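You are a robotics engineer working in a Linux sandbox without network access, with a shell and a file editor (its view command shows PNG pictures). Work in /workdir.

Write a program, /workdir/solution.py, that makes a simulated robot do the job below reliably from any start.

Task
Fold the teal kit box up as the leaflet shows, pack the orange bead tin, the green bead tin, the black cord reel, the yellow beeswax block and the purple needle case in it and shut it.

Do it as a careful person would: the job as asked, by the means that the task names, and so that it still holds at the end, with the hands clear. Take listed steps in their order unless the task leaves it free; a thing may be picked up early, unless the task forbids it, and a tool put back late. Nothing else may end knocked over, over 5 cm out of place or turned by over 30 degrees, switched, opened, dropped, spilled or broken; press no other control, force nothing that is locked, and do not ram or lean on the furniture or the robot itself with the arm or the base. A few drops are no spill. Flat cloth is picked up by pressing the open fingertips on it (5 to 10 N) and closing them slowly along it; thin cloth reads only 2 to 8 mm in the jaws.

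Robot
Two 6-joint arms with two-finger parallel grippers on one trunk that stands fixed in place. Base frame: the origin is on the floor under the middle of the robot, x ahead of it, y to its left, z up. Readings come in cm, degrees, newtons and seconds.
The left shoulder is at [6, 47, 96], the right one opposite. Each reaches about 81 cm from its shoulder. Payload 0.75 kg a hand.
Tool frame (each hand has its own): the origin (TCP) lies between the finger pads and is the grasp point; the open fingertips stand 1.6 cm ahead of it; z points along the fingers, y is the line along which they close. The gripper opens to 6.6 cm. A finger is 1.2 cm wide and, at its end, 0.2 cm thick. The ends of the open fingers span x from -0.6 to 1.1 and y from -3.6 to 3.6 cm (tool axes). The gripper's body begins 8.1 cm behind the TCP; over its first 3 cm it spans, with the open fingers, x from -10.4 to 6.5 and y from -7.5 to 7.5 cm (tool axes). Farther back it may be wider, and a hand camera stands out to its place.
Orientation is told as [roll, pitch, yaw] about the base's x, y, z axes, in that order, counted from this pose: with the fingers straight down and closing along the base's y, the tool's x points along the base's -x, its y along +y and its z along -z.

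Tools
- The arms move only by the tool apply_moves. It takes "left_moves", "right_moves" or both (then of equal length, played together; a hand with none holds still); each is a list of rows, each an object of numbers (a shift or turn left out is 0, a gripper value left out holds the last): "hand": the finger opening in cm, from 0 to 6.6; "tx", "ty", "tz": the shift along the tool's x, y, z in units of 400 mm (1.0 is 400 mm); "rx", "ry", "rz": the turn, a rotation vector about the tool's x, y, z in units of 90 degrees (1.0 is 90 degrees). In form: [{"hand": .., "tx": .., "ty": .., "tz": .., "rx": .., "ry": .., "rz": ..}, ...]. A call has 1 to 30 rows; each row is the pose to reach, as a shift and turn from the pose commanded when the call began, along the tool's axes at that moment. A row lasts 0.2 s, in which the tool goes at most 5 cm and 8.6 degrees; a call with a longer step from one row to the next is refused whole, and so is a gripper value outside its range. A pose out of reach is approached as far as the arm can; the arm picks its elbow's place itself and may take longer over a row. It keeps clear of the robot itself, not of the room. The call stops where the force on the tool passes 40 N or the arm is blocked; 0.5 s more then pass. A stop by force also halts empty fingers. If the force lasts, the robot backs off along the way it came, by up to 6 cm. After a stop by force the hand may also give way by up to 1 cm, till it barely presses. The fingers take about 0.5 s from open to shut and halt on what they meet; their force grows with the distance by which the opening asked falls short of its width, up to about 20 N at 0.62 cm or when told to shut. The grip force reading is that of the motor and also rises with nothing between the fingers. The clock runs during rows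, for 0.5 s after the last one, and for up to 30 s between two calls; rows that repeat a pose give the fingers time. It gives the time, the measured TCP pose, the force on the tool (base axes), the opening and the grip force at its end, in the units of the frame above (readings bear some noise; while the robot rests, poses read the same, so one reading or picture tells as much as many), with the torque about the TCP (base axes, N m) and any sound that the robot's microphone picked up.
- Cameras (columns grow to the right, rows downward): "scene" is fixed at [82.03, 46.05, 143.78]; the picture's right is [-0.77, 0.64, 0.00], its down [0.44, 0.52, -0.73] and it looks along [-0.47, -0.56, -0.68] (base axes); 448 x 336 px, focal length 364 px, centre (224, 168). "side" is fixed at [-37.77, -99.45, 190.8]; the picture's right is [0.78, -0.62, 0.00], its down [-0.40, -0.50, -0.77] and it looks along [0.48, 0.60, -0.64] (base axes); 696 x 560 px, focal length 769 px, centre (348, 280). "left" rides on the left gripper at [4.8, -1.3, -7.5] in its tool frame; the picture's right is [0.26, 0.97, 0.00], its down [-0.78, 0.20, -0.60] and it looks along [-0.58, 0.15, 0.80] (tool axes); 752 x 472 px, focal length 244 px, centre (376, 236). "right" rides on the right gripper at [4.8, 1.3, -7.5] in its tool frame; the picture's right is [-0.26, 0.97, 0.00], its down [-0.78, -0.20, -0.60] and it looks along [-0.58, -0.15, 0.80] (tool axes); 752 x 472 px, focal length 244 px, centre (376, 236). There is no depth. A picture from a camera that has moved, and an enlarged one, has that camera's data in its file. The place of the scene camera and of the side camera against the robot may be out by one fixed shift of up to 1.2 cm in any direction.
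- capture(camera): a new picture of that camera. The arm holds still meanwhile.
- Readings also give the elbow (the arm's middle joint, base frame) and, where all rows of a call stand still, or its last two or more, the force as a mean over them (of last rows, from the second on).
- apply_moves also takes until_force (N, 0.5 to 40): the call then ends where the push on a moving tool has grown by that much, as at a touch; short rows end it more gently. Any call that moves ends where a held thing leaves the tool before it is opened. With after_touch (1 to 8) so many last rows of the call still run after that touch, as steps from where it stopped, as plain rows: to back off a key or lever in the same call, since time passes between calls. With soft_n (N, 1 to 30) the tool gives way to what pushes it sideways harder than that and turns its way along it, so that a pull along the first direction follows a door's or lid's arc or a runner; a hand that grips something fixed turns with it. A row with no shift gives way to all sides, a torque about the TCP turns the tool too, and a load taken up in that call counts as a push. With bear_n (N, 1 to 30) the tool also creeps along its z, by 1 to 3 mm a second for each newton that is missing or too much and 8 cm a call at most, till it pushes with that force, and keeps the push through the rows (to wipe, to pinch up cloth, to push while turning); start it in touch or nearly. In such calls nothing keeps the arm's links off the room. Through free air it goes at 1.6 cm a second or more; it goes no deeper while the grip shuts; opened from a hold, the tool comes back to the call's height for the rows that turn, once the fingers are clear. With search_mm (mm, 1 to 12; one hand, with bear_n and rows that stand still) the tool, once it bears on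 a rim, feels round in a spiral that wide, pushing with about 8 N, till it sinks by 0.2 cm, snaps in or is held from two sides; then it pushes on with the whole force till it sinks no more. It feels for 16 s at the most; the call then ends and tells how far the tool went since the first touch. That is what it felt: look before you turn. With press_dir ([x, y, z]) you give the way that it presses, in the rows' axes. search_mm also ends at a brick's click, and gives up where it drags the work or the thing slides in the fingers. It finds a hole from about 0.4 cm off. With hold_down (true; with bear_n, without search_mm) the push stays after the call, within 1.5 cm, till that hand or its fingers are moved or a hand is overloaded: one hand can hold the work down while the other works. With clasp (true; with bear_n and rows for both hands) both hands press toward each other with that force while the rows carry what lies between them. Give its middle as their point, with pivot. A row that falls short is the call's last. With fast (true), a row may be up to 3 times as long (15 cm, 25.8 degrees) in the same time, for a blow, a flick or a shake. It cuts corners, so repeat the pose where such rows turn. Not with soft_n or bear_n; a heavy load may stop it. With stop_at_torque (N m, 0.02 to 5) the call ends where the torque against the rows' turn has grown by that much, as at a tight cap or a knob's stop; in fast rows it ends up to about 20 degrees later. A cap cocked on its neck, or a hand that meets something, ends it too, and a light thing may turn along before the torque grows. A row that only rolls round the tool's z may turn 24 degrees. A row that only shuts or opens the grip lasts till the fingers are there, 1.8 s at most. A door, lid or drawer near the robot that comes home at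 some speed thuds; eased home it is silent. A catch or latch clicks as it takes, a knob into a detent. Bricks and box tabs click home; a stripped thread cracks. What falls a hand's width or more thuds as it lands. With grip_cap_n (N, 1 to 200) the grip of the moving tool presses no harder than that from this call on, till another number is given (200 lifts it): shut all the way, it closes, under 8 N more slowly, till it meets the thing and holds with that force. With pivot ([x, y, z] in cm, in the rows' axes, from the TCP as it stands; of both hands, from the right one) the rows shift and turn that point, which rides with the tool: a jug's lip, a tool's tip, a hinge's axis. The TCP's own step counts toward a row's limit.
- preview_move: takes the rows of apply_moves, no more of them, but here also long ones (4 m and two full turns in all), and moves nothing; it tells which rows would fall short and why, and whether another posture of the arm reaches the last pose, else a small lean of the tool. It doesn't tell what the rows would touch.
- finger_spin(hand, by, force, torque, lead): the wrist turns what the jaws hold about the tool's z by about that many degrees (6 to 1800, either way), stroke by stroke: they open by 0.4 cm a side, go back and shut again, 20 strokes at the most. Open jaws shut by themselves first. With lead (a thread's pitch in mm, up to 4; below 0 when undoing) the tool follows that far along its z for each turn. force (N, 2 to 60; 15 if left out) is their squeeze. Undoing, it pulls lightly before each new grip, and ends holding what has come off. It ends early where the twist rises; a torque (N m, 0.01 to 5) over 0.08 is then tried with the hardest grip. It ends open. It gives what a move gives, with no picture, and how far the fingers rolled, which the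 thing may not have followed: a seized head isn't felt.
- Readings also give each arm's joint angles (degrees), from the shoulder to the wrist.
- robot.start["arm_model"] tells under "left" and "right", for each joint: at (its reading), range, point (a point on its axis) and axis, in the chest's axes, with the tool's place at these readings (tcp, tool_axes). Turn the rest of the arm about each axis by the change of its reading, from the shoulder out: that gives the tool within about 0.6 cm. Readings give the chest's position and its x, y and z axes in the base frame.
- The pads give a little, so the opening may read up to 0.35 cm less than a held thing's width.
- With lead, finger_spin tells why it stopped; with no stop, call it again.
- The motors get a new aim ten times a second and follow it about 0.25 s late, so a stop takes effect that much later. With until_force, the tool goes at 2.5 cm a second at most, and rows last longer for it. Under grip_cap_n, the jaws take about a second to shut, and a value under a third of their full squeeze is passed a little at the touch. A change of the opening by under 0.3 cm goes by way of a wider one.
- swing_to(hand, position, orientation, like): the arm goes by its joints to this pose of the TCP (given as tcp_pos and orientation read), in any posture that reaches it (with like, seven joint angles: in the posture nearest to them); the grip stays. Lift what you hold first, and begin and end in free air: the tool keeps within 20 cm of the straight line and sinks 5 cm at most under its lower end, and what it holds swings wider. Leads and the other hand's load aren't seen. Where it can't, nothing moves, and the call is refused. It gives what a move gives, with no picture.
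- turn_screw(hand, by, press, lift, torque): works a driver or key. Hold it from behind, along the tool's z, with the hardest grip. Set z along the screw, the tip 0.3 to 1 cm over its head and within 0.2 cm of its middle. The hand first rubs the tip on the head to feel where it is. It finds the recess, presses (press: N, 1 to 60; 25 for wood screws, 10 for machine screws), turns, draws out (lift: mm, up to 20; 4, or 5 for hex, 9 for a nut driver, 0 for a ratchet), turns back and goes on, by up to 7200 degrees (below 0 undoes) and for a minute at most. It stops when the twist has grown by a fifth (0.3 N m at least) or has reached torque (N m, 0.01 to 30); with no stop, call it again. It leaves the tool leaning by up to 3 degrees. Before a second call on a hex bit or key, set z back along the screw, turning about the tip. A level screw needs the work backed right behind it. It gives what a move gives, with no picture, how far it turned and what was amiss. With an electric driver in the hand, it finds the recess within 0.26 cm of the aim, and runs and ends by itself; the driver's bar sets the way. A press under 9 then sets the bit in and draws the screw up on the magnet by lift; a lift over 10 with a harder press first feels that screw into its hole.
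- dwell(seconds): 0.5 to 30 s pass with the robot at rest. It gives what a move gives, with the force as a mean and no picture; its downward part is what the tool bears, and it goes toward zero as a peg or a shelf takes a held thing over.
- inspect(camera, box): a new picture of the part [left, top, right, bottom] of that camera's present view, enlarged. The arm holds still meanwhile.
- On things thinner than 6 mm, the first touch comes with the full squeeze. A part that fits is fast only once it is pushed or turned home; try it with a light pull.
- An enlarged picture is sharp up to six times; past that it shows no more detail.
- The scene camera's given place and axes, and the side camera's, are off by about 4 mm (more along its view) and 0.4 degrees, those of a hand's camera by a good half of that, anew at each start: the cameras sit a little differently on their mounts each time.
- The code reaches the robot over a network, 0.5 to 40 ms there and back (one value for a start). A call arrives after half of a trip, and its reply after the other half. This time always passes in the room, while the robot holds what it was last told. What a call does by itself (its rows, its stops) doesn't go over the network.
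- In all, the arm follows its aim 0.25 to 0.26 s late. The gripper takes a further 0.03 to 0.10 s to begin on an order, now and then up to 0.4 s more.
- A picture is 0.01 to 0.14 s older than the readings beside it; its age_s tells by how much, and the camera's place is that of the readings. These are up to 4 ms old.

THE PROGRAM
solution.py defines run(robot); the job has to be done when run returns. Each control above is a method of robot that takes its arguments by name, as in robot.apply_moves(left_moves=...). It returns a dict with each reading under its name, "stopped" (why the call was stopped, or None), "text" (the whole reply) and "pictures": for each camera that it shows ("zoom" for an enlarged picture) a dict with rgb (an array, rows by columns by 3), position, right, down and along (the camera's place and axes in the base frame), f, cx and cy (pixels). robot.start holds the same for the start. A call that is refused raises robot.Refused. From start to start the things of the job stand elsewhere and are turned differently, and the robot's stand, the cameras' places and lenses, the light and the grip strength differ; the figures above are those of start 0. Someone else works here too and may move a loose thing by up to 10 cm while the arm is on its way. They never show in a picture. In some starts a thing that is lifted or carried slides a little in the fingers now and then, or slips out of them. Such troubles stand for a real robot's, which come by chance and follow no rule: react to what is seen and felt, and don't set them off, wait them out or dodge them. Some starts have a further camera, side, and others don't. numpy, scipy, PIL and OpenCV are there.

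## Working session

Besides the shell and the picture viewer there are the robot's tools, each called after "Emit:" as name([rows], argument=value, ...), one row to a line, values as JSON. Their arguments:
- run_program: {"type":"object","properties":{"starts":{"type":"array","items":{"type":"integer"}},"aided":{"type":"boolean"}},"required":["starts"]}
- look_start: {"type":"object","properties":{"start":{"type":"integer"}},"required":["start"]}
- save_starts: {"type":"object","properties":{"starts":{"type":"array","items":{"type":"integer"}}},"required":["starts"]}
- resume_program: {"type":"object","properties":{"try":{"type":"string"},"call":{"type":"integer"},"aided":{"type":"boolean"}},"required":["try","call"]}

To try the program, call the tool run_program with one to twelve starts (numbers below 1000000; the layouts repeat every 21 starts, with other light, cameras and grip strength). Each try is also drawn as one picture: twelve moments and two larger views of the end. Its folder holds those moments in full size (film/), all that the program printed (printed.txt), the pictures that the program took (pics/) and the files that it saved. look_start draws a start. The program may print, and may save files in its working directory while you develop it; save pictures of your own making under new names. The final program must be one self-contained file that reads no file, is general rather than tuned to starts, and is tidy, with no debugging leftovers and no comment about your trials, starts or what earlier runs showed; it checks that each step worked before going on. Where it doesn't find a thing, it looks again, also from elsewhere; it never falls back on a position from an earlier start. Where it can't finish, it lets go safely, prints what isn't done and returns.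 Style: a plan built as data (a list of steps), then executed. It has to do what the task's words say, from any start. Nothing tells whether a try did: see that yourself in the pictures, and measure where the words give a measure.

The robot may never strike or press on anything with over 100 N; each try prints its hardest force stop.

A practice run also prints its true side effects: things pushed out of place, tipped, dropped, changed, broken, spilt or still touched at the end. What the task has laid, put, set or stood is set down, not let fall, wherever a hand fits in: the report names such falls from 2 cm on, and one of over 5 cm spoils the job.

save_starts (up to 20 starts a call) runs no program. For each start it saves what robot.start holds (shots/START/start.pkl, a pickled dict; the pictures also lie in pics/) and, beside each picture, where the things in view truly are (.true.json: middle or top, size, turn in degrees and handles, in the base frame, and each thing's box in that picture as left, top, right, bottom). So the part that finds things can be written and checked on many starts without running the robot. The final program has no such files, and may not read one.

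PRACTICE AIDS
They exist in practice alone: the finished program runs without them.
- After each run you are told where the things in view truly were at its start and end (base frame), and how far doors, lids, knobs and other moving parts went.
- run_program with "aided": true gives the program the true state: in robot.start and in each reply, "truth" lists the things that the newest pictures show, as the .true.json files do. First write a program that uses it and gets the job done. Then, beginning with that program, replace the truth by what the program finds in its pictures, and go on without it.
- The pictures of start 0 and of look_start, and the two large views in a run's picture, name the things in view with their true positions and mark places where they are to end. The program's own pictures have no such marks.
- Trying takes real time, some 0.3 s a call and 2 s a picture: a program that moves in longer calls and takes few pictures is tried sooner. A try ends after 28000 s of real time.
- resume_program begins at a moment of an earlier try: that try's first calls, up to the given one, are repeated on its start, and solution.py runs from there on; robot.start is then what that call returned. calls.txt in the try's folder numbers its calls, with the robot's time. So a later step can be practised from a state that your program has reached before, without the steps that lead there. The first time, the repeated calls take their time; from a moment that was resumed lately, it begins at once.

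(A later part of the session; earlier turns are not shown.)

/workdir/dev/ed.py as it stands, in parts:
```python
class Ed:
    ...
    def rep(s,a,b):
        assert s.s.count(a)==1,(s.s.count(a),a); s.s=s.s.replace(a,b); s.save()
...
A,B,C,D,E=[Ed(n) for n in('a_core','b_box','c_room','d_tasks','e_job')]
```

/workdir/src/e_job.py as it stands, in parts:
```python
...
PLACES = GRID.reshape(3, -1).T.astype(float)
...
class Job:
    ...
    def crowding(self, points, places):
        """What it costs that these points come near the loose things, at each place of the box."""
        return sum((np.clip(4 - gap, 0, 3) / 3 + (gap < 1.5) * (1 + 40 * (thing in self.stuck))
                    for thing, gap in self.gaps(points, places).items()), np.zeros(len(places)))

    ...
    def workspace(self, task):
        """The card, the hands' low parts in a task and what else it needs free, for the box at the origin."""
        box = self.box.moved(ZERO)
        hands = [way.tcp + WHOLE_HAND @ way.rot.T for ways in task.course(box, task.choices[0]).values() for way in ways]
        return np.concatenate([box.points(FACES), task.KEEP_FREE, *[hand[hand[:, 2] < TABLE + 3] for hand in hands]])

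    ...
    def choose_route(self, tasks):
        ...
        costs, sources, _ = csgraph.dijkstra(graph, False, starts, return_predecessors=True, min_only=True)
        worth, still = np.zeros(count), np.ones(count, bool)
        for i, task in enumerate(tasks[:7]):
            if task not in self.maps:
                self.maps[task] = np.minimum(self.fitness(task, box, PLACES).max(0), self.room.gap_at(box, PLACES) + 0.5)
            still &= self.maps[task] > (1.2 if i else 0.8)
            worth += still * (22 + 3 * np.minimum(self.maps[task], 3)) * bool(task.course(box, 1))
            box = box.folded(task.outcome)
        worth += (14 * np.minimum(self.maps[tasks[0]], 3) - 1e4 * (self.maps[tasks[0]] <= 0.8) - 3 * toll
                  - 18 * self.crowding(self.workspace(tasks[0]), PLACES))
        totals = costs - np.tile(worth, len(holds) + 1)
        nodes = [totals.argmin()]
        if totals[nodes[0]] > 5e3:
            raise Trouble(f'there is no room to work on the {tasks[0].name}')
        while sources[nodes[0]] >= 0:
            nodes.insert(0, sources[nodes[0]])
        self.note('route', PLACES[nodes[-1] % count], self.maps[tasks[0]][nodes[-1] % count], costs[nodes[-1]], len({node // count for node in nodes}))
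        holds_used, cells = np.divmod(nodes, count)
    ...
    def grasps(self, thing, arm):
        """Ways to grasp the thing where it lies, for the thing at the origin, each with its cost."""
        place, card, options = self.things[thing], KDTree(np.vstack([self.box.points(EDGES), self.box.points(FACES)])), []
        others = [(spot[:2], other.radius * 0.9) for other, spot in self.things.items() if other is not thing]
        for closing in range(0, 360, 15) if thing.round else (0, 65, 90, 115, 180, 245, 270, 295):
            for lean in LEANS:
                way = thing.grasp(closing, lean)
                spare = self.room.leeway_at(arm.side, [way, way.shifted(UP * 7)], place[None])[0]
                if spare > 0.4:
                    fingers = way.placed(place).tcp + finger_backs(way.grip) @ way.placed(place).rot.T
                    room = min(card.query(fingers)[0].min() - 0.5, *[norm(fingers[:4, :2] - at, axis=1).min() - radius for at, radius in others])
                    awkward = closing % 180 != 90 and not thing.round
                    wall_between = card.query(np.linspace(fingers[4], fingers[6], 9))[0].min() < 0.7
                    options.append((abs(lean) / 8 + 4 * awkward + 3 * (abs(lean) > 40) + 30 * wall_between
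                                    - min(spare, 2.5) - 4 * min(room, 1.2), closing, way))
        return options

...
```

```bash
cd /workdir && sed -n 370,739p src/d_tasks.py
```

```text
    def pinch(section, wall, top, total, at=2.4, grip=0):
        return section.outer(along_card((4.3, wall), (0.65, top), (at, total - wall - top)), total - 90, 0.3).opened(grip)

    def left_course(self, section):
        return [self.pinch(section, 0, 55, 58, 8), self.pinch(section, 0, 55, 58), self.pinch(section, 62, 40, 106)]

    def work(self, job, section):
        arm, (wall, top, inner) = job.left, (job.box[name] for name in self.CHAIN)
        total = wall + top + inner
        job.travel(arm, self.pinch(section, wall, top, total, 8).shifted(UP), alone=False)
        arm.move(*[self.pinch(section, wall, top, total, at, 3.5) for at in (6, 2.4)], hold=1)
        arm.move(self.pinch(section, wall, top, total), hold=2, grip_cap_n=200)
        job.note('grip', section.tips(arm))
        for poses in (((wall, total, 0), (25, 106, 3)), ((25, 106, 3), (62, 106, 5))):
            arm.move(*[self.pinch(section, w, top, t).pushing(-section.out * push) for w, t, push in densify(poses, (5, 6, 9))], hold=2)
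            job.note('lifted', section.tips(arm))
        arm.move(*[self.pinch(section, w, top, t) for w, t in np.linspace((62, 106), (30, 30 + top + inner), 6)])
        arm.move(self.pinch(section, 30, top, 30 + top + inner, grip=4.5), hold=1)
        arm.rise(13)


class RollOver(FrontTask):
    """Pushes the front wall upright, rolls the inner wall over the ears and squeezes its tabs into their slots."""
    name, outcome, tries = 'inner wall', LOCKED, 7
    HINGE, LEAN, DEPTH = np.array([-0.45, 4.75]), -52, 0.6

    def done(self, job):
        return job.box['front wall'] > UPRIGHT

    def left_course(self, section):
        return [*self.shove(section, 30)[::3], *[section.outer((0, height), 0, 3) for height in (self.DEPTH, 10)]]

    def shove(self, section, wall):
        """Waypoints on which the outer fingertip pushes a half-raised front wall upright."""
        fingers = heading(90 + self.LEAN)
        spot = along_card((4.3, wall)) - fingers * 0.9 if wall < 38 else along_card((3.4, wall))
        return [*[section.outer(spot + shift, self.LEAN, WIDE) for shift in ((1.2, 0) + 6 * fingers, (1.2, 0), (0, 0))],
                *[section.outer(along_card((3.4, angle)), self.LEAN, WIDE).pushing(-section.out * (angle - 30) / 15)
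                  for angle in np.linspace(max(wall, 38) + 5, 90, 9)]]

    def rolling(self, section, direction, press):
        """The outer fingertip is on the front wall, the inner one on the inner wall, which points in a direction."""
        inner = self.HINGE + 3 * heading(direction)
        outer = np.array([np.interp(direction, [205, 235], [0.4, 0.1]), np.interp(direction, [160, 195, 235], [3.1, 2.2, 1.7])])
        return section.inner(inner, min(-8, bearing(outer - inner)), norm(outer - inner), press)

    def work(self, job, section):
        arm, press, ways = job.left, 3, self.shove(section, job.box['front wall'])
        job.travel(arm, ways[0], alone=False)
        arm.settle(*ways[1:], within=0.3, tries=2, step=1.2)
        job.note('upright', section.tips(arm))
        arm.settle(*[section.outer(along_card((height, 89)), self.LEAN, width).pushing(-section.out * 2.5 - UP * 1.5)
                     for height, width in ((3.2, 6), (3.0, 5.4), (3.0, 4.9))], within=0.35, tries=2)
        job.note('closer', section.tips(arm))
        arm.trim = np.zeros(6)
        arm.move(self.rolling(section, 160, 1).pushing(-section.out * 2), step=0.6, angle=4, hold=1)
        for _ in range(14):
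            direction = bearing(section.tips(arm)[0] - self.HINGE) % 360
            job.note('roll', direction, press, section.tips(arm))
            if direction > 231 and arm.width < 2.8:
                break
            if direction < 145 or press > np.interp(direction, [160, 210], [7, 24]):
                raise Trouble("the inner wall doesn't come over")
            arm.move(self.rolling(section, min(241, direction + 13), press), step=0.5, angle=4, hold=1)
            press = min(20, press + 3 * (bearing(section.tips(arm)[0] - self.HINGE) % 360 < direction + 8))
        return self.lock(job, section)

    def lock(self, job, section):
        """Rocks the squeezing hand, which lifts the tabs over the base till they drop into their slots."""
        arm = job.left
        arm.heard.clear()

        def clicks():
            return ' '.join(arm.heard).count('click')

        def squeezing(tilt, press, pull=0):
            way = section.outer((0.05, self.DEPTH), tilt, max(0.8, arm.width - 0.4)).opened(0)
            return way.pushing(section.out * pull - UP * press)

        arm.settle(section.outer((0.05, self.DEPTH), -5, 2.4, 4).opened(min(arm.grip, 2.3)), within=0.3, tries=1)
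        job.note('narrow', section.tips(arm))
        if arm.width > 2.95:
            raise Trouble("the inner wall's edge is caught on a finger")
        arm.move(squeezing(0, 2), hold=3)
        job.note('squeeze', section.tips(arm))
        for count in range(12):
            if clicks() > 1:
                break
            if arm.width > 1.1:
                arm.move(squeezing(-19, 3, min(7, 3 + count)), angle=4, hold=3 + count, grip_cap_n=200)
                job.note('lift', section.tips(arm))
                arm.move(squeezing(0, 3, min(7, 3 + count)), angle=4, hold=2)
            else:
                arm.move(squeezing(-3, 0), hold=3, grip_cap_n=7)
                job.note('ease', section.tips(arm))
                if count > 4 and count % 2:
                    arm.move(arm.way.opened(1.4), section.outer((0.05, 2), 0, 1.4), hold=1)
                    arm.move(section.outer((0.05, 2), 0, 0.9).opened(0), hold=4, grip_cap_n=13)
                arm.move(squeezing(3, 8 + 8 * (count > 4)), step=0.5, angle=2, hold=3)
            job.note('rock', section.tips(arm))
        arm.move(section.middle((-0.45, self.DEPTH + 0.4), 0, 4), hold=1, grip_cap_n=200)
        arm.rise(12)
        return self.outcome if clicks() else dict(zip(self.CHAIN, (52, 58, 45)))


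class BackTask(SteadiedTask):
    CREASE, HOLD_AT, SLANT, PRESS = (-3.5, 6.4), (5.6, -5.95, 4.5), 54, 12


class RaiseBack(BackTask):
    """Lifts the lid by its flap till the back wall stands upright, and eases it back.

    The lid is pulled taut meanwhile, or its own crease might give way first. The right hand pinches
    the side wall, or the box would tip over its front edge. No thing may lie behind the lid
    by then, as it would have to be carried high over it.
    """
    name, outcome, least, HOLD_AT = 'back wall', {'back wall': 42, 'lid': 2}, 30, (8.65, -3.3, 3.3)
    KEEP_FREE, ASIDE = grid_points((-39, 10), (27, 21), 3, 0).reshape(-1, 3), 0
    HALFWAY, TOP, REST = (45, 90, 0.6), (100, 140, 0.6), (48, 101, 0)

    def done(self, job):
        return job.box['back wall'] >= self.least

    def review(self, job):
        """If only the lid has come up, an ear lies over the crease."""
        self.least -= 4
        if job.stuck:
            self.KEEP_FREE = Task.KEEP_FREE
        if job.box['back wall'] < 15 < job.box['lid']:
            job.carry_out([BackEar(side, min(92, job.box[f'{side} back ear'] + 4)) for side in SIDES], [self])

    def take_hold(self, job, arm, hold):
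        arm.settle(hold.shifted(UP * 0.6), hold, within=0.15, tries=2)
        arm.move(hold.opened(0), hold=2, grip_cap_n=200)
        arm.move(hold.opened(0).pushing(-UP * self.PRESS), hold=1)
        job.note('hold', (arm.where(hold.tip).point - hold.point) @ job.box.axes, arm.load)
        return 0.06 < arm.width < 0.6

    def leave(self, job):
        hold = job.right.way.pushing(ZERO)
        job.right.move(hold, hold=1)
        job.right.move(hold.opened(3.5), hold=1)
        job.right.move(self.near(hold).opened(3.5))

    @staticmethod
    def flap(section, lift, direction, pull=0, at=1.9, grip=None):
        """The fingers lie along the flap, whose crease is lifted to an angle and pulled beyond the flat length."""
        return section.middle(along_card((16.15 + pull, lift), (at, direction - lift), face=0), direction - 90, grip)

    def reaching(self, section):
        """Waypoints that get the flap between the jaws, and its pose then; one that droops is pushed back first."""
        wall, lid, flap = (section.box[name] for name in ('back wall', 'lid', 'flap'))
        direction = np.clip(wall + lid + flap, 58, self.TOP[1])
        back = max(0, wall + lid + flap - direction - 10) / 2
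        crease = along_card((4.35, wall - back), (11.8, lid - back), face=0)
        pose = bearing(crease), direction, norm(crease) - 16.15
        if not back:
            return [self.flap(section, *pose, at, 3) for at in (9, 5.5, 1.9)], pose
        under = [along_card((4.35, wall - by), (11.8, lid - by), (3.6, flap), face=0) - 1.7 * heading(direction)
                 for by in np.linspace(0, back, 5)]
        beside = under[0] - 1.3 * heading(direction - 90)
        ways = [section.inner(spot, direction - 90, WIDE) for spot in (beside + 4 * heading(direction), beside, *under)]
        return ways + [section.inner(under[-1], direction - 90, width) for width in (5, 3.6, 2.4, 1.4)], pose

    def left_course(self, section):
        ways = self.reaching(section)[0]
        return [ways[0], ways[1], ways[-1], self.flap(section, *self.HALFWAY), self.flap(section, *self.TOP)]

    def work(self, job, section):
        arm, (ways, pose) = job.left, self.reaching(section)
        job.travel(arm, ways[0].shifted(UP * 2), alone=False)
        arm.move(*ways, hold=1)
        job.note('reach', section.tips(arm))
        arm.move(self.flap(section, *pose, grip=0), hold=2, grip_cap_n=200)
        job.note('grip', section.tips(arm))
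        poses = [pose, *[self.HALFWAY] * int(pose[0] < self.HALFWAY[0] - 10), self.TOP]
        for part in np.array_split(densify(poses, (4, 5, 0.2)), 4):
            arm.move(*[self.flap(section, *each) for each in part])
            job.note('lift', part[-1], section.tips(arm), (job.right.where(job.right.way.tip).point - job.right.way.point) @ job.box.axes)
        arm.move(arm.way, hold=4)
        job.note('raised', section.tips(arm))
        arm.move(*[self.flap(section, *each) for each in np.linspace(self.TOP, self.REST, 10)])
        arm.move(self.flap(section, *self.REST, grip=4), hold=1)
        arm.move(self.flap(section, *self.REST, at=8, grip=WIDE))


class Straighten(RaiseBack):
    """Bends a flap back out that is too far in to hold the lid shut."""
    name, outcome = 'bent flap', {'back wall': 48, 'lid': 30, 'flap': 64}
    TOP, REST = (92, 140, 0.7), (70, 140, -0.3)

    def review(self, job):
        pass


class Shut(BackTask):
    """Pushes the lid over from behind, pinches the flap in under it, leads it down into the box and presses it home.

    The flap is bent in while the lid stands upright, as the back wall would give way to that later.
    A pinch is the flap's angle and how far from their crease the flap and the lid are touched.
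    """
    name, outcome, tries, looks = 'lid', {'back wall': 89, 'lid': 93, 'flap': 86}, 6, 2
    STEEP, PUSH, FIRST, HOLDING = 93, 3, (2.8, 1.7), (128, 2.4, 2.8)
    NARROWEST, GENTLE = 1.9, 1.5  # an opening and a squeeze that hold the bent flap without bending it much farther
    BENDING = ((90, 2.8, 2.2), (112, 2.7, 2.6), HOLDING)
    ENTERED, HOME = ((-11.9, 5.15), (-9.1, 6.0)), (((-12.8, 5.3), (-9.15, 5.4)), ((-12.9, 5.4), (-9.2, 4.6)))

    def done(self, job):
        return 78 < job.box['back wall'] < 95 and self.direction(job.box) > 174

    def review(self, job):
        if not self.tucked(job.box) and job.box['flap'] > 76:
            job.attempt([Straighten(), self])

    @staticmethod
    def direction(box):
        return box['back wall'] + box['lid']

    def tucked(self, box):
        """Only the flap in the box keeps the lid this low."""
        return self.direction(box) > 150

    @staticmethod
    def links(box, direction):
        """The back wall and the lid when the lid is pushed round to a direction."""
        wall, lid = box['back wall'], box['lid']
        wall = min(90, wall + (direction - wall - lid) * 1.15 / (1 + 0.7 * (18 + lid) / (18 + wall)))
        return (4.35, wall), (11.8, direction - wall)

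    def pinch(self, section, direction, pinch=HOLDING):
        (flap, on_flap, on_lid), links = pinch, self.links(section.box, direction)
        outer = along_card(*links, (-on_lid, 0))
        line = outer - along_card(*links, (on_flap, flap))
        return section.outer(outer, bearing(line), norm(line), self.PUSH)

    def behind(self, section, direction):
        """The outer fingertip is behind the lid, and the flap between the open fingers."""
        links = self.links(section.box, direction)
        spot = along_card(*links, (-2.6, 0)) if direction > 90 else along_card(*links) - (0, 2.6)
        return section.outer(spot, np.interp(direction, [70, self.STEEP, self.STEEP + 40], [0, -44, -4]), WIDE)

    def left_course(self, section):
        return [self.behind(section, 42).shifted(UP * 9), *[self.behind(section, angle) for angle in (42, 70, self.STEEP)],
                self.pinch(section, self.STEEP, (60, *self.FIRST)), *[self.pinch(section, angle) for angle in (self.STEEP, 144, 168)],
                section.astride(*self.HOME[-1])]

    def course(self, box, flip):
        if self.tucked(box):
            return {'left': [self.section(box, flip).astride(*self.HOME[-1]).shifted(UP * height) for height in (6, 0)]}
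        return super().course(box, flip)

    def attempt(self, job, flip):
        if not self.tucked(job.box):
            return super().attempt(job, flip)
        section = self.section(job.box, flip)
        job.travel(job.left, section.astride(*self.HOME[0]).shifted(UP * 7))
        job.left.move(section.astride(*self.HOME[0]).shifted(UP * 3))
        self.press_home(job, section)
        return self.outcome

    def bend_flap(self, job, section, direction):
        """Gets the flap and the lid between the fingertips, bent so far that they don't slip out."""
        arm, first = job.left, (np.clip(section.box['flap'] - 4, 35, 66), *self.FIRST)
        spot, tilt = along_card(*self.links(section.box, direction), (-self.FIRST[1], 0)), direction - 147
        arm.settle(section.outer(spot, tilt, WIDE), within=0.2, tries=1)
        arm.move(section.outer(spot, tilt, 5.6), section.outer(spot, tilt, 4.8), hold=1)
        pinches = densify([first, *self.BENDING], (4, 0.17, 0.2))
        give = np.interp([pinch[0] for pinch in pinches], [first[0], 110], [0, 0.018 * section.box['lid']])
        ways = [self.pinch(section, direction, pinch).shifted(-UP * sink) for pinch, sink in zip(pinches, give)]
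        narrowest = ways[-1].grip - 0.15
        grips = narrowest + np.round((np.minimum.accumulate([way.grip for way in ways]) - narrowest - 0.05) / GRIP_STEP) * GRIP_STEP
        for part in np.array_split(np.arange(len(ways)), 6):
            arm.settle(*[ways[i].opened(grips[i]) for i in part], within=0.25, tries=1)
            job.note('bend', section.tips(arm))
            if arm.squeeze > 10:
                raise Trouble("the flap's edge is caught on a finger")
        arm.settle(arm.way.opened(self.NARROWEST), within=0.2, tries=2, grip_cap_n=self.GENTLE)
        job.note('gentle', section.tips(arm))

    def lead(self, job, section, first, last):
        arm = job.left
        arm.settle(*[self.pinch(section, angle).opened(None) for angle in np.linspace(first, last, 7)], within=0.25, tries=2)
        job.note('lead', last, section.tips(arm))
        if not 1.7 < arm.width < 3.3 or norm(arm.where(arm.way.tip).point - arm.way.point) > 0.7:
            raise Trouble("the lid doesn't follow the fingers")

    @staticmethod
    def press_home(job, section):
        arm = job.left
        for spots in Shut.HOME:
            arm.settle(section.astride(*spots, press=4), within=0.25, tries=1, step=1.2, grip_cap_n=200)
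            job.note('home', section.tips(arm))
        arm.move(arm.way.shifted(-UP * 0.4).pushing(-UP * 11), hold=2)
        arm.wait(8)
        job.note('pressed', section.tips(arm))
        arm.move(arm.way.shifted(UP * 1.5).pushing(ZERO), hold=1)
        arm.rise(18)

    def work(self, job, section):
        arm, first = job.left, self.direction(job.box)
        steep = max(self.STEEP, first + 8)
        start = self.behind(section, first).shifted(section.out * np.interp(first, [70, 95], [1.4, 0.6]))
        job.travel(arm, start.shifted(-10 * start.rot[:, 2]), alone=False)
        arm.move(start)
        arm.settle(*[self.behind(section, angle) for angle in np.linspace(first, steep, 16)], within=0.15, tries=2)
        job.note('over', section.tips(arm))
        self.bend_flap(job, section, steep)
        self.lead(job, section, steep, 126)
        self.lead(job, section, 126, 144)
        self.leave(job, 18)
        self.lead(job, section, 144, 158)
        self.lead(job, section, 158, 168)
        arm.settle(section.astride(*self.ENTERED, press=4), within=0.25, tries=1, step=1.2)
        job.note('home', section.tips(arm))
        self.press_home(job, section)


class Pack(Task):
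    """Puts a thing in its slot, by way of a spot on the table if no hand reaches both."""
    tries, patience = 8, 3

    def __init__(self, thing):
        self.thing, self.name = thing, thing.name

    def done(self, job):
        return job.inside(self.thing)

    def attempt(self, job, _):
        thing, (x, y, angle) = self.thing, self.thing.slot
        slots = np.array([(*job.box.at(x, y)[:2], job.box.place[2] + angle + half, 0) for half in (0, 180)])
        if job.transfer(thing, slots, CARD):
            return
        spots = job.free_spots(thing, job.box.points(FACES))
        onward = job.onward(thing, spots[:, :3], slots[:, :3])
        spots[:, 3] += (norm(spots[:, :2] - (33, job.box.place[1] - 4), axis=1) / 4 - 4 * np.clip(onward, -4, 2)
                        + 20 * (norm(spots[:, :2] - job.things[thing][:2], axis=1) < 2))
        if onward.max(initial=0) < 0.4 or norm(job.box.place[:2] - WORKPLACE) > 16:
            job.make_ready([Shut()])
        elif not job.transfer(thing, spots, 0):
            raise Trouble(f'no hand can take the {self.name}')

    def review(self, job):
        if self.thing not in job.spot({self.thing, *filter(job.inside, THINGS)}, job.views, 2.2):
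            job.seek(self.thing)


def side_panel(side):
    sign = -1 if side == 'left' else 1
    return Fold(f'{side} side', (8.65 * sign, 0), (sign, 0), 4.35, 152, 83)


def wing(side):
    sign = -1 if side == 'left' else 1
    return Fold(f'{side} wing', (8.2 * sign, 18), (sign, 0), 3.55, 159, 87)


def make_plan():
    """The leaflet's steps and the packing; within a step the order is free."""
    return [
        ('raise the sides', [side_panel(side) for side in SIDES]),
        ('turn the ears in', [Ear(side, 'front') for side in SIDES] + [Ear(side, 'back', 70) for side in SIDES]),
        ('crease the wall top', [WallTop()]),
        ('raise the front wall', [RaiseFront()]),
        ('roll the inner wall over', [RollOver()]),
        ('turn the wings and the flap in', [wing(side) for side in SIDES]
         + [Fold('flap', (0, 22.55), (0, 1), 3.6, 132, 60)] + [BackEar(side) for side in SIDES]),
        ('raise the back wall', [RaiseBack()]),
        ('pack the five things', [Pack(thing) for thing in THINGS]),
        ('shut the lid', [Shut()]),
    ]
```

```bash
cd /workdir && sed -n 272,327p src/e_job.py; cat dev/harness.py; cat dev/smoke.py; nproc
```

```text
        """Takes a new state of the box; what is packed goes along with it."""
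        for thing in filter(self.inside, self.things):
            self.things[thing][:2] = box.at(*(on_table(self.things[thing]) - self.box.origin) @ self.box.axes)[:2]
        self.box = box

    # ------------------------------------------------------------ moving the box

    def loose_things(self):
        return [thing for thing in self.things if not self.inside(thing)]

    def inside(self, thing):
        x, y, _ = (on_table(self.things[thing]) - self.box.origin) @ self.box.axes
        return abs(x) < 7.3 and -4.4 < y < 4.8 and self.box['front wall'] > UPRIGHT

    def gaps(self, points, places):
        """How far each loose thing is from the low ones of these points, at each place of the box."""
        points, axes = points[points[:, 2] < TABLE + 3], turn(places[:, 2:] * UP)
        return {thing: distance_to(np.einsum('ni,nij->nj', on_table(self.things[thing]) - places * [1, 1, 0], axes), points)
                - thing.radius for thing in self.loose_things()}

    def crowding(self, points, places):
        """What it costs that these points come near the loose things, at each place of the box."""
        return sum((np.clip(4 - gap, 0, 3) / 3 + (gap < 1.5) * (1 + 40 * (thing in self.stuck))
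                    for thing, gap in self.gaps(points, places).items()), np.zeros(len(places)))

    def fitness(self, task, box, places):
        """The leeway that a task has at each place of the box, for each of its choices."""
        box = box.moved(ZERO)
        return np.array([np.min([self.room.leeway_at(side, ways, places) for side, ways in task.course(box, choice).items()]
                                + [np.full(len(places), 9.0)], 0) for choice in task.choices])

    def workspace(self, task):
        """The card, the hands' low parts in a task and what else it needs free, for the box at the origin."""
        box = self.box.moved(ZERO)
        hands = [way.tcp + WHOLE_HAND @ way.rot.T for ways in task.course(box, task.choices[0]).values() for way in ways]
        return np.concatenate([box.points(FACES), task.KEEP_FREE, *[hand[hand[:, 2] < TABLE + 3] for hand in hands]])

    def ready(self, task):
        here = self.box.place[None]
        return (self.fitness(task, self.box, here).max() > 0.3 and self.room.gap_at(self.box, here)[0] > -1.5
                and self.crowding(self.workspace(task), here)[0] < 40)

    def choose_route(self, tasks):
        """The cheapest way to a place that suits the next tasks: its first hold and stretch, and all its places."""
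        box, count = self.box, len(PLACES)
        gap = self.room.gap_at(box, PLACES)
        toll = 1 + 25 * np.clip(1.5 - gap, 0, 9) + 1.5 * self.crowding(box.moved(ZERO).points(FACES), PLACES)
        holds, links, starts = [(arm, hold) for arm in self.arms for hold in handles(box)], [], []
        here = norm(wrap(PLACES - box.place) * [1, 1, 0.25], axis=1)
        for k, (arm, hold) in enumerate(holds):
            held = self.room.leeway_at(arm.side, [hold, hold.shifted(UP * 6)], np.vstack([PLACES, box.place])) > 0.6
            usable = held[LINKS[0]] & held[LINKS[1]] & (trailing(hold) if hold.grip else True)
            first, last, step = (part[usable] for part in LINKS)
            length = norm(step * [1, 1, 2 if hold.grip else 1], axis=1) * (1 + (arm is self.right))
            links.append((first + k * count, last + k * count, length * (toll[first] + toll[last]) / 4))
            cells = np.flatnonzero(held[:-1])


# ---- development harness
import time as _time, pickle as _pickle, base64 as _b64, traceback as _tb, zlib as _zlib
SHORT=dict(zip(NAMES[1:],'FW WT IW BW LID FL LS LF LB LW RS RF RB RW'.split()))
def _f(v):
    if isinstance(v,np.ndarray): return str(np.round(v,2).tolist()).replace(' ','')
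    return '%.2f'%v if isinstance(v,(float,np.floating)) else str(v)
class Spy:
    def __init__(s,r): s.r,s.start,s.Refused,s.n,s.T,s.t,s.pics=r,r.start,r.Refused,CALL0[0],{},r.start.get('time',0),0; s.eat(r.start)
    def eat(s,rep):
        s.t=rep.get('time',s.t)
        for t in rep.get('truth',[]): s.T[t['name'].replace('teal kit box ','').replace('lid wing','wing').replace('lid flap','flap')]=t
    def __getattr__(s,name):
        def f(**k):
            s.n+=1; rep=getattr(s.r,name)(**k); s.eat(rep)
            if rep.get('stopped'): LOG.append('  STOP '+rep['stopped'][:130])
            if rep.get('heard'): LOG.append('  heard '+str(rep['heard']))
            return rep
        return f
LOG=[]; CALL0=[0]
def _true(spy,names=None):
    T=spy.T
    if 'teal kit box' not in T: return ''
    b=T['teal kit box']; return ' '.join('%s%.0f'%(v,T[k]['now']) for k,v in SHORT.items() if k in T and (k in names if names else abs(T[k]['now'])>1))+' @%.1f,%.1f,%.0f t%.0f'%(*b['centre'][:2],b['yaw'],b['tilt'])
def _note(s,*v):
    a=s.active; names=list(getattr(s,'cur',Task).outcome)
    if names and names[0] in('wall top','front wall'): names=['front wall','wall top','inner wall']
    if names and names[0] in('back wall',): names=['back wall','lid','flap']
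    LOG.append('  %d %s w%.2f g%.0f F%.0f/%.0f | %s'%(s.robot.n,' '.join(map(_f,v)),a.width,a.squeeze,a.reply[a.side+'_contact_force'][2],a.reply[('left','right')[a.side=='left']+'_contact_force'][2],_true(s.robot,names or ['x'])))
    open('log.txt','w').write('\n'.join(LOG))
Job.note=_note
def _state(job,plan):
    return dict(err=[a.errors for a in job.arms],box=job.box.state,things={t.name:p for t,p in job.things.items()},parked=job.parked,rightmost=job.room.rightmost,
        clutter=_zlib.compress(np.packbits(job.room.to_clutter==0).tobytes()),edge=job.room.far_edge[0].astype(np.float16),table=job.room.table.astype(np.float16),step=len(plan),mount=[a.mount for a in job.arms],sent=[tuple(a.sent) for a in job.arms])
def _restore(job,plan,c):
    for a,e,m,sent in zip(job.arms,c['err'],c['mount'],c['sent']): a.errors=e; a.mount=m; a.take_stock(); a.sent=Way(*sent)
    job.box=Box(c['box']); job.things={t:c['things'][t.name] for t in THINGS}; job.parked=c['parked']; job.room.rightmost=c['rightmost']
    m=np.unpackbits(np.frombuffer(_zlib.decompress(c['clutter']),np.uint8))[:MAP_SHAPE[0]*MAP_SHAPE[1]].reshape(MAP_SHAPE)>0
    job.room.to_clutter=ndimage.distance_transform_edt(~m)*MAP_CELL; job.room.far_edge=np.tile(c['edge'].astype(float),(MAP_SHAPE[0],1)); job.room.table=c['table'].astype(float); job.room.usable=job.room.to_clutter>1.5
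    del plan[:len(plan)-c['step']]
_attempt=Job.attempt
def _att(job,tasks):
    job.cur=tasks[0]; LOG.append('# %s call %d t=%.0f'%(tasks[0].name,job.robot.n,job.robot.t))
    open('ck_%d.pkl'%job.robot.n,'wb').write(_pickle.dumps(_state(job,job.plan)))
    try: _attempt(job,tasks)
    finally:
        LOG.append('= est '+' '.join('%s%.0f'%(v,job.box[k]) for k,v in SHORT.items() if abs(job.box[k])>1)+' @%.1f,%.1f,%.0f'%tuple(job.box.place)); LOG.append('= tru '+_true(job.robot))
        SUM.append(SHORT.get(tasks[0].name,tasks[0].name.split()[0])+('%.0f'%job.box[tasks[0].name] if tasks[0].name in SHORT else '+' if tasks[0].done(job) else '-')); job.note('end')
    if _time.time()-T0>LIMIT: raise Trouble('dev time limit')
Job.attempt=_att
SUM=[]; T0=_time.time()
def print(*a): LOG.append('! '+' '.join(map(str,a))[:300]); SUM.append('!')
def run(robot):
    import builtins
    CK=None
    if robot.start.get('time',0)>5:
        CALL0[0],CK=CKS[min(CKS,key=lambda T:abs(T-robot.start['time']))]
        c=_pickle.loads(_b64.b64decode(CK)); robot.start['pictures']={s:dict(position=ZERO,right=X,down=Y,along=UP) for s in SHOULDER}
    job,plan=Job(Spy(robot)),make_plan(); job.plan=plan
    try:
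        if CK: _restore(job,plan,c)
        else:
            job.survey(); T=job.robot.T
            LOG.append('survey '+_f(job.box.place)+' '+_true(job.robot)+' '+' '.join(_f(p[:2]-T[t.name]['centre'][:2]) for t,p in job.things.items() if t.name in T))
            cv2.imwrite('map.png',(np.exp(TopView(job.views,MAP_POINTS,job.room.bare(job.box)).light)*120*(1+0*MAP_POINTS[...,0])+100*(job.room.to_clutter==0))[::-1,::-1].clip(0,255).astype(np.uint8))
        while plan and len(make_plan())-len(plan)<STOP:
            job.carry_out(plan[0][1],[t for _,ts in plan[1:] for t in ts]); plan.pop(0)
        open('ck_%d.pkl'%job.robot.n,'wb').write(_pickle.dumps(_state(job,plan))); LOG.append('# fin call %d t=%.0f'%(job.robot.n,job.robot.t))
    except Trouble as e: LOG.append('TROUBLE %s'%e); SUM.append('TROUBLE %s'%str(e)[:80]); job.let_go()
    except Exception: LOG.append(_tb.format_exc()); SUM.append('CRASH '+_tb.format_exc()[-200:])
    open('log.txt','w').write('\n'.join(LOG))
    builtins.print(*SUM,'| calls',job.robot.n,'t %.0f real %.0f cpu %.0f'%(job.robot.t,_time.time()-T0,_time.process_time()))
"""smoke.py ck.pkl... : kinematic mock, every task succeeds"""
import sys,glob,pickle,zlib,time,traceback
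exec(''.join(open(f).read() for f in sorted(glob.glob('/workdir/src/*.py'))))
START=pickle.load(open('/workdir/shots/0/start.pkl','rb'))
def _b(x,y,z): return np.mgrid[x[0]:x[1]:7j,y[0]:y[1]:11j,z[0]:z[1]:7j].reshape(3,-1).T
HP=np.concatenate([_b((-2.7,1.9),(-7.6,7.6),(-9.9,-7.1)),_b((1.9,6.6),(-3.3,3.3),(-10,-6.8)),_b((-11.9,-2.7),(-2.7,2.7),(-13.6,-9.2)),_b((-4.3,2.5),(-3.5,3.5),(-23,-9.9)),_b((-1,1),(-4,4),(-7,1.6))])
class Mock:
    class Refused(Exception): pass
    def __init__(s):
        s.start=START; s.rep={k:v for k,v in START.items() if k!='pictures'}; s.rep['stopped']=None; s.n=0; s.t=0; s.held=0.2
        s.pose={h:(np.array(START[h+'_tcp_pos']),Rotation.from_euler('xyz',START[h+'_orientation'],degrees=True).as_matrix()@FINGERS_DOWN) for h in SHOULDER}
    def out(s):
        s.n+=1
        for h,(p,R) in s.pose.items(): s.rep[h+'_tcp_pos']=p.tolist(); s.rep[h+'_orientation']=Rotation.from_matrix(R@FINGERS_DOWN).as_euler('xyz',degrees=True).tolist()
        return dict(s.rep)
    def swing_to(s,hand,position,orientation,like):
        s.pose[hand]=np.array(position),Rotation.from_euler('xyz',orientation,degrees=True).as_matrix()@FINGERS_DOWN; s.t+=2; return s.out()
    def dwell(s,seconds): s.t+=seconds; return s.out()
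    def apply_moves(s,**k):
        for h in SHOULDER:
            rows=k.get(h+'_moves')
            if rows:
                assert len(rows)<=30; p,R=s.pose[h]; s.t+=.5+.2*len(rows)
                for r in rows:
                    assert np.isfinite(list(r.values())).all()
                    s.pose[h]=p+R@[r['tx'],r['ty'],r['tz']]*40,R@turn(np.array([r['rx'],r['ry'],r['rz']])*90)
                    if 'hand' in r: s.rep[h+'_gripper_width']=r['hand'] or (6 if k.get('bear_n') else s.held); s.rep[h+'_gripper_force']=10; s.rep['heard']='click'
                    room=J.room.leeway(h,*s.pose[h])[0]
                    if isinstance(J.cur,SteadiedTask):
                        a,b=[p_+HP@R_.T for p_,R_ in s.pose.values()]; d=KDTree(a).query(b)[0].min(); GAP[J.cur.name]=round(min(GAP.get(J.cur.name,99),float(d)),1)
                    if room<WORST.get(J.cur.name,(9,))[0]: WORST[J.cur.name]=(round(float(room),1),h)
        return s.out()
def look(s,expected=None,arm=None):
    s.box=s.box.folded({**(expected or {})}); s.robot.t+=4
    lo=Lookouts(s.left,s.room,s.box,[s.box.origin],(30,37),(0,17,32)); s.visit(lo,-lo.effort-lo.sights[:,2]); s.left.move(s.left.way.opened(WIDE))
Job.look=look; Job.shoot=lambda s,a,p=None:None; Job.spot=lambda s,t,v,k=0:list(t)
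measure_thing=lambda thing,view,near,bare:(setattr(J.robot,'held',thing.width),J.things[thing].copy())[1]
def note(s,*v):
    if v[0] in('route','aside'): OUT.append(' '.join(str(np.round(x,1)) if not isinstance(x,str) else x for x in v))
Job.note=note; FrontTask.PRESS=BackTask.PRESS=0.01
_att=Job.attempt
def att(s,tasks):
    s.cur=tasks[0]; s.robot.held=.9 if isinstance(s.cur,RollOver) else .2; _att(s,tasks); OUT.append(tasks[0].name)
Job.attempt=att
for f in sys.argv[1:]:
    c=pickle.load(open(f,'rb')); WORST={}; GAP={}; OUT=[]; J=job=Job(Mock()); plan=make_plan(); t0=time.time()
    job.box=Box(c['box']); job.things={t:c['things'][t.name] for t in THINGS}; job.room.rightmost=c['rightmost']
    m=np.unpackbits(np.frombuffer(zlib.decompress(c['clutter']),np.uint8))[:MAP_SHAPE[0]*MAP_SHAPE[1]].reshape(MAP_SHAPE)>0
    job.room.to_clutter=ndimage.distance_transform_edt(~m)*MAP_CELL; job.room.far_edge=np.tile(c['edge'].astype(float),(MAP_SHAPE[0],1)); job.room.table=c['table'].astype(float)
    del plan[:max(0,len(plan)-c['step'])]
    try:
        while plan: job.carry_out(plan[0][1],[t for _,ts in plan[1:] for t in ts]); plan.pop(0)
    except Exception: OUT.append(traceback.format_exc()[-600:])
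    print(f,np.round(c['box'][:3]),'|'.join(OUT),{k:v for k,v in WORST.items() if v[0]<0},GAP,'calls',job.robot.n,'t %.0f cpu %.0f'%(job.robot.t,time.time()-t0),'\n')
2
```

```bash
cd /workdir && PYTHONPATH=dev python3 - <<'EOF'
from ed import *
E.rep("""- 1e4 * (self.maps[tasks[0]] <= 0.8) - 3 * toll
                  - 18 * self.crowding(self.workspace(tasks[0]), PLACES))""","""- 3 * toll - 18 * self.crowding(self.workspace(tasks[0]), PLACES)
                  - 1e4 * (self.maps[tasks[0]] <= 0.35) - 900 * (self.maps[tasks[0]] <= 0.8))""")
EOF
grep -n "def finger_backs" -A8 src/*.py; grep -n "class Thing" -A45 src/c_room.py; ls runs/100_start35/*.pkl | head -50 | tr '\n' ' '; grep -n '^#' runs/100_start35/log.txt | tr '\n' ' '; cat dev/off.py | head -30
```

```text
src/c_room.py:117:def finger_backs(width):
src/c_room.py-118-    """Points on the backs of the opened fingers, from their ends up."""
src/c_room.py-119-    return np.array([(x, side * (width / 2 + 0.2 + 0.3 * up), TIP - up) for up in (0, 2, 4) for side in (1, -1) for x in (-0.6, 0.8)])
src/c_room.py-120-
src/c_room.py-121-
src/c_room.py-122-HAND_BODY = np.array(block((-2.7, 1.9), (-7.6, 7.6), (-7.1, -9.9)) + block((6.6,), (-3.3, 3.3), (-6.8,))
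src/c_room.py-123-                     + block((-11.9,), (-2.7, 2.7), (-9.2, -13.6)) + block((-4.3, 2.5), (0,), (-16, -23)))
src/c_room.py-124-WHOLE_HAND = np.concatenate([HAND_BODY, block((0,), (-3.4, 0, 3.4), (TIP, -1)) + block((0,), (-5.5, 0, 5.5), (-4, -7))
src/c_room.py-125-                             + block((-9, -6, 4), (-2.7, 2.7), (-8,))])
5:class Thing(NamedTuple):
6-    """Its hue and vividness are the angle and length of its tint; the slot is its place in the box.
7-
8-    `fallen` is how much lighter than the table the colourless side is that it shows once it has fallen over.
9-    """
10-    name: str
11-    length: float
12-    width: float
13-    height: float
14-    hue: tuple
15-    vivid: tuple
16-    slot: tuple
17-    fallen: tuple = (0, 0)
18-
19-    @property
20-    def round(self):
21-        return self.length == self.width
22-
23-    @property
24-    def radius(self):
25-        return self.length / 2 if self.round else np.hypot(self.length, self.width) / 2
26-
27-    def grasp(self, closing, lean):
28-        """The hand round this thing at the origin, closing in a direction and leaning across it."""
29-        rot = turn(level(closing) * lean) @ aim_tool(-UP, level(closing))
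30-        span = self.width if self.round else np.interp(abs(cos(closing)), [0, 1], [self.width, self.length])
31-        return Way(on_table(ZERO, 0.55 + 0.6 * abs(sin(lean))), rot, grip=min(WIDE, span + 2))
32-
33-
34-THINGS = [Thing('yellow beeswax block', 4.0, 2.8, 1.8, (-79, 12), (0.45, 3), (-3.7, -2.0, 0)),
35-          Thing('purple needle case', 5.8, 2.0, 1.7, (66, 20), (0.25, 3), (3.0, -2.0, 0)),
36-          Thing('orange bead tin', 3.7, 3.7, 2.0, (-22, 20), (0.3, 3), (-4.5, 2.2, 90), (0.12, 3)),
37-          Thing('green bead tin', 3.7, 3.7, 2.0, (-153, 14), (0.3, 3), (4.5, 2.2, 90), (0.12, 3)),
38-          Thing('black cord reel', 3.0, 3.0, 2.2, (-50, 15), (0.13, 0.4), (0, 2.5, 0), (-3, -0.7))]
39-WHITE_TINT = -0.04 + 0.16j
40-
41-
42-def grid_points(corner, shape, cell, height):
43-    xs, ys = np.mgrid[:shape[0], :shape[1]] * cell
44-    return np.dstack([xs + corner[0], ys + corner[1], np.full(shape, TABLE + height)])
45-
46-
47-class TopView:
48-    """Pictures merged into one from straight above, in colours relative to the bare table's."""
49-
50-    def __init__(self, views, points, bare):
runs/100_start35/ck_1004.pkl runs/100_start35/ck_104.pkl runs/100_start35/ck_1040.pkl runs/100_start35/ck_1070.pkl runs/100_start35/ck_1117.pkl runs/100_start35/ck_1148.pkl runs/100_start35/ck_1195.pkl runs/100_start35/ck_135.pkl runs/100_start35/ck_148.pkl runs/100_start35/ck_161.pkl runs/100_start35/ck_174.pkl runs/100_start35/ck_187.pkl runs/100_start35/ck_197.pkl runs/100_start35/ck_209.pkl runs/100_start35/ck_222.pkl runs/100_start35/ck_231.pkl runs/100_start35/ck_249.pkl runs/100_start35/ck_258.pkl runs/100_start35/ck_268.pkl runs/100_start35/ck_297.pkl runs/100_start35/ck_315.pkl runs/100_start35/ck_341.pkl runs/100_start35/ck_353.pkl runs/100_start35/ck_379.pkl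 runs/100_start35/ck_426.pkl runs/100_start35/ck_43.pkl runs/100_start35/ck_436.pkl runs/100_start35/ck_467.pkl runs/100_start35/ck_477.pkl runs/100_start35/ck_489.pkl runs/100_start35/ck_510.pkl runs/100_start35/ck_520.pkl runs/100_start35/ck_532.pkl runs/100_start35/ck_564.pkl runs/100_start35/ck_576.pkl runs/100_start35/ck_587.pkl runs/100_start35/ck_624.pkl runs/100_start35/ck_647.pkl runs/100_start35/ck_65.pkl runs/100_start35/ck_664.pkl runs/100_start35/ck_695.pkl runs/100_start35/ck_715.pkl runs/100_start35/ck_740.pkl runs/100_start35/ck_758.pkl runs/100_start35/ck_77.pkl runs/100_start35/ck_780.pkl runs/100_start35/ck_842.pkl runs/100_start35/ck_866.pkl runs/100_start35/ck_906.pkl runs/100_start35/ck_91.pkl 2:# left side call 43 t=45 13:# left side call 65 t=84 22:# left side call 77 t=107 31:# left side call 91 t=132 39:# right side call 104 t=166 51:# right side call 135 t=221 61:# right side call 148 t=244 71:# right side call 161 t=266 81:# right side call 174 t=288 91:# right side call 187 t=310 99:# right side call 197 t=331 106:# right side call 209 t=354 114:# right front ear call 222 t=386 121:# left front ear call 231 t=405 130:# left back ear call 249 t=441 137:# right back ear call 258 t=462 144:# wall top call 268 t=482 156:# wall top call 297 t=528 164:# wall top call 315 t=555 173:# wall top call 341 t=595 180:# front wall call 353 t=618 191:# inner wall call 379 t=660 225:# right back ear call 426 t=735 232:# left wing call 436 t=762 244:# left wing call 467 t=817 252:# left wing call 477 t=837 259:# right wing call 489 t=858 269:# right wing call 510 t=894 277:# right wing call 520 t=914 284:# flap call 532 t=935 296:# flap call 564 t=987 305:# left back ear call 576 t=1008 312:# back wall call 587 t=1038 329:# yellow beeswax block call 624 t=1100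 340:# yellow beeswax block call 647 t=1129 350:# purple needle case call 664 t=1150 360:# purple needle case call 695 t=1186 371:# orange bead tin call 715 t=1211 382:# green bead tin call 740 t=1243 392:# black cord reel call 758 t=1268 403:# lid call 780 t=1293 427:# bent lid call 842 t=1386 445:# lid call 866 t=1422 461:# bent lid call 906 t=1475 481:# lid call 936 t=1516 495:# bent lid call 970 t=1564 514:# lid call 1004 t=1609 528:# bent lid call 1040 t=1662 548:# lid call 1070 t=1704 564:# bent lid call 1117 t=1764 583:# lid call 1148 t=1807 599:# bent lid call 1195 t=1869 """offline helpers: load(run,start,ck) -> job-like; view(path)"""
import sys,glob,pickle,zlib,time,json,os
from PIL import Image
exec(''.join(open(f).read() for f in sorted(glob.glob('/workdir/src/*.py'))))
SHORT=dict(zip(NAMES[1:],'FW WT IW BW LID FL LS LF LB LW RS RF RB RW'.split())); LONG={v:k for k,v in SHORT.items()}
class FakeArm:
    def __init__(s,side,err,mount): s.side,s.errors,s.mount=side,err,mount
def load(d,ck):
    c=pickle.load(open(f'{d}/ck_{ck}.pkl','rb'))
    return c,{s:FakeArm(s,e,m) for s,e,m in zip(('left','right'),c['err'],c['mount'])},Box(c['box'])
def view(path,arm=None):
    j=json.load(open(path[:-4]+'.json')); j['rgb']=np.array(Image.open(path).convert('RGB')); return View(j,arm)
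def show(b): return ' '.join('%s%.0f'%(v,b[k]) for k,v in SHORT.items() if abs(b[k])>1)+' @%.1f,%.1f,%.0f'%tuple(b.place)
def draw(v,box,name,r=0.13):
    im=v.rgb.clip(0,255).astype(np.uint8).copy(); m=v.match(box,r); px=v.project(box.points(EDGES[m.index]))[0]
    for p,f in zip(px,m.found): cv2.circle(im,tuple(np.int32(p+.5)),2,(255,255,0) if f else (255,0,0),-1)
    Image.fromarray(im).save(name)
def st(box,s): return box.folded({LONG[k]:float(v) for k,v in re.findall(r'([A-Z]+)(-?\d+)',s)})
def room_of(c):
    r=Room(); m=np.unpackbits(np.frombuffer(zlib.decompress(c['clutter']),np.uint8))[:MAP_SHAPE[0]*MAP_SHAPE[1]].reshape(MAP_SHAPE)>0
    r.to_clutter=ndimage.distance_transform_edt(~m)*MAP_CELL; r.far_edge=np.tile(c['edge'].astype(float),(MAP_SHAPE[0],1)); r.table=c['table'].astype(float); r.rightmost=c["rightmost"]; r.usable=(r.to_clutter>1.5)&(MAP_POINTS[...,0]>22); return r
def job_of(d,ck):
    c,arms,box=load(d,ck); j=Job.__new__(Job); j.room=room_of(c); j.left,j.right=j.arms=arms['left'],arms['right']
    j.box=box; j.things={t:c['things'][t.name].copy() for t in THINGS}; j.maps={}; j.stuck=set(); j.parked=set(); j.note=lambda *a:None; return j
def calibrate_offline(d,start,place):
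    class R: pass
    r=R(); r.start=pickle.load(open(f'/workdir/shots/{start%21}/start.pkl','rb'))
    for s in ('left','right'):
        j=json.load(open(f'{d}/pics/000_{s}.json')); r.start['pictures'][s].update({k:j[k] for k in ('position','right','down','along')})
    job=Job(r); job.box=Box([*place]+[0]*(STATE-3))
```

```bash
cd /workdir && sed -i 's/9))\[0\].min() < 0.7$/9))[0].min() < 1.1/' src/e_job.py && grep -n "wall_between =" src/e_job.py && ./mk.py 13 2800 && time python3 dev/smoke.py runs/100_start35/ck_587.pkl runs/100_start43/$(grep '^# back wall' runs/100_start43/log.txt | head -1 | awk '{print "ck_"$5".pkl"}') 2>&1 | cut -c1-900; cp -r src dev/src_101
```

```text
442:                    wall_between = card.query(np.linspace(fingers[4], fingers[6], 9))[0].min() < 1.1
11:30 2359
runs/100_start35/ck_587.pkl [ 45.  26. 152.] route [ 34.   6. -40.] 0.8 26.5 1|back wall|yellow beeswax block|yellow beeswax block|purple needle case|orange bead tin|green bead tin|black cord reel|route [34. 16.  0.] 2.6 7.4 1|lid {} {'back wall': 6.4, 'lid': 0.4} calls 233 t 360 cpu 7 

runs/100_start43/ck_537.pkl [ 56.  24. 119.] route [36. 14.  0.] 0.9 20.5 1|back wall|yellow beeswax block|yellow beeswax block|purple needle case|purple needle case|orange bead tin|green bead tin|green bead tin|black cord reel|black cord reel|lid {} {'back wall': 6.4, 'lid': 0.4} calls 282 t 426 cpu 9 

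real	0m17.044s
user	0m16.142s
sys	0m0.930s
```

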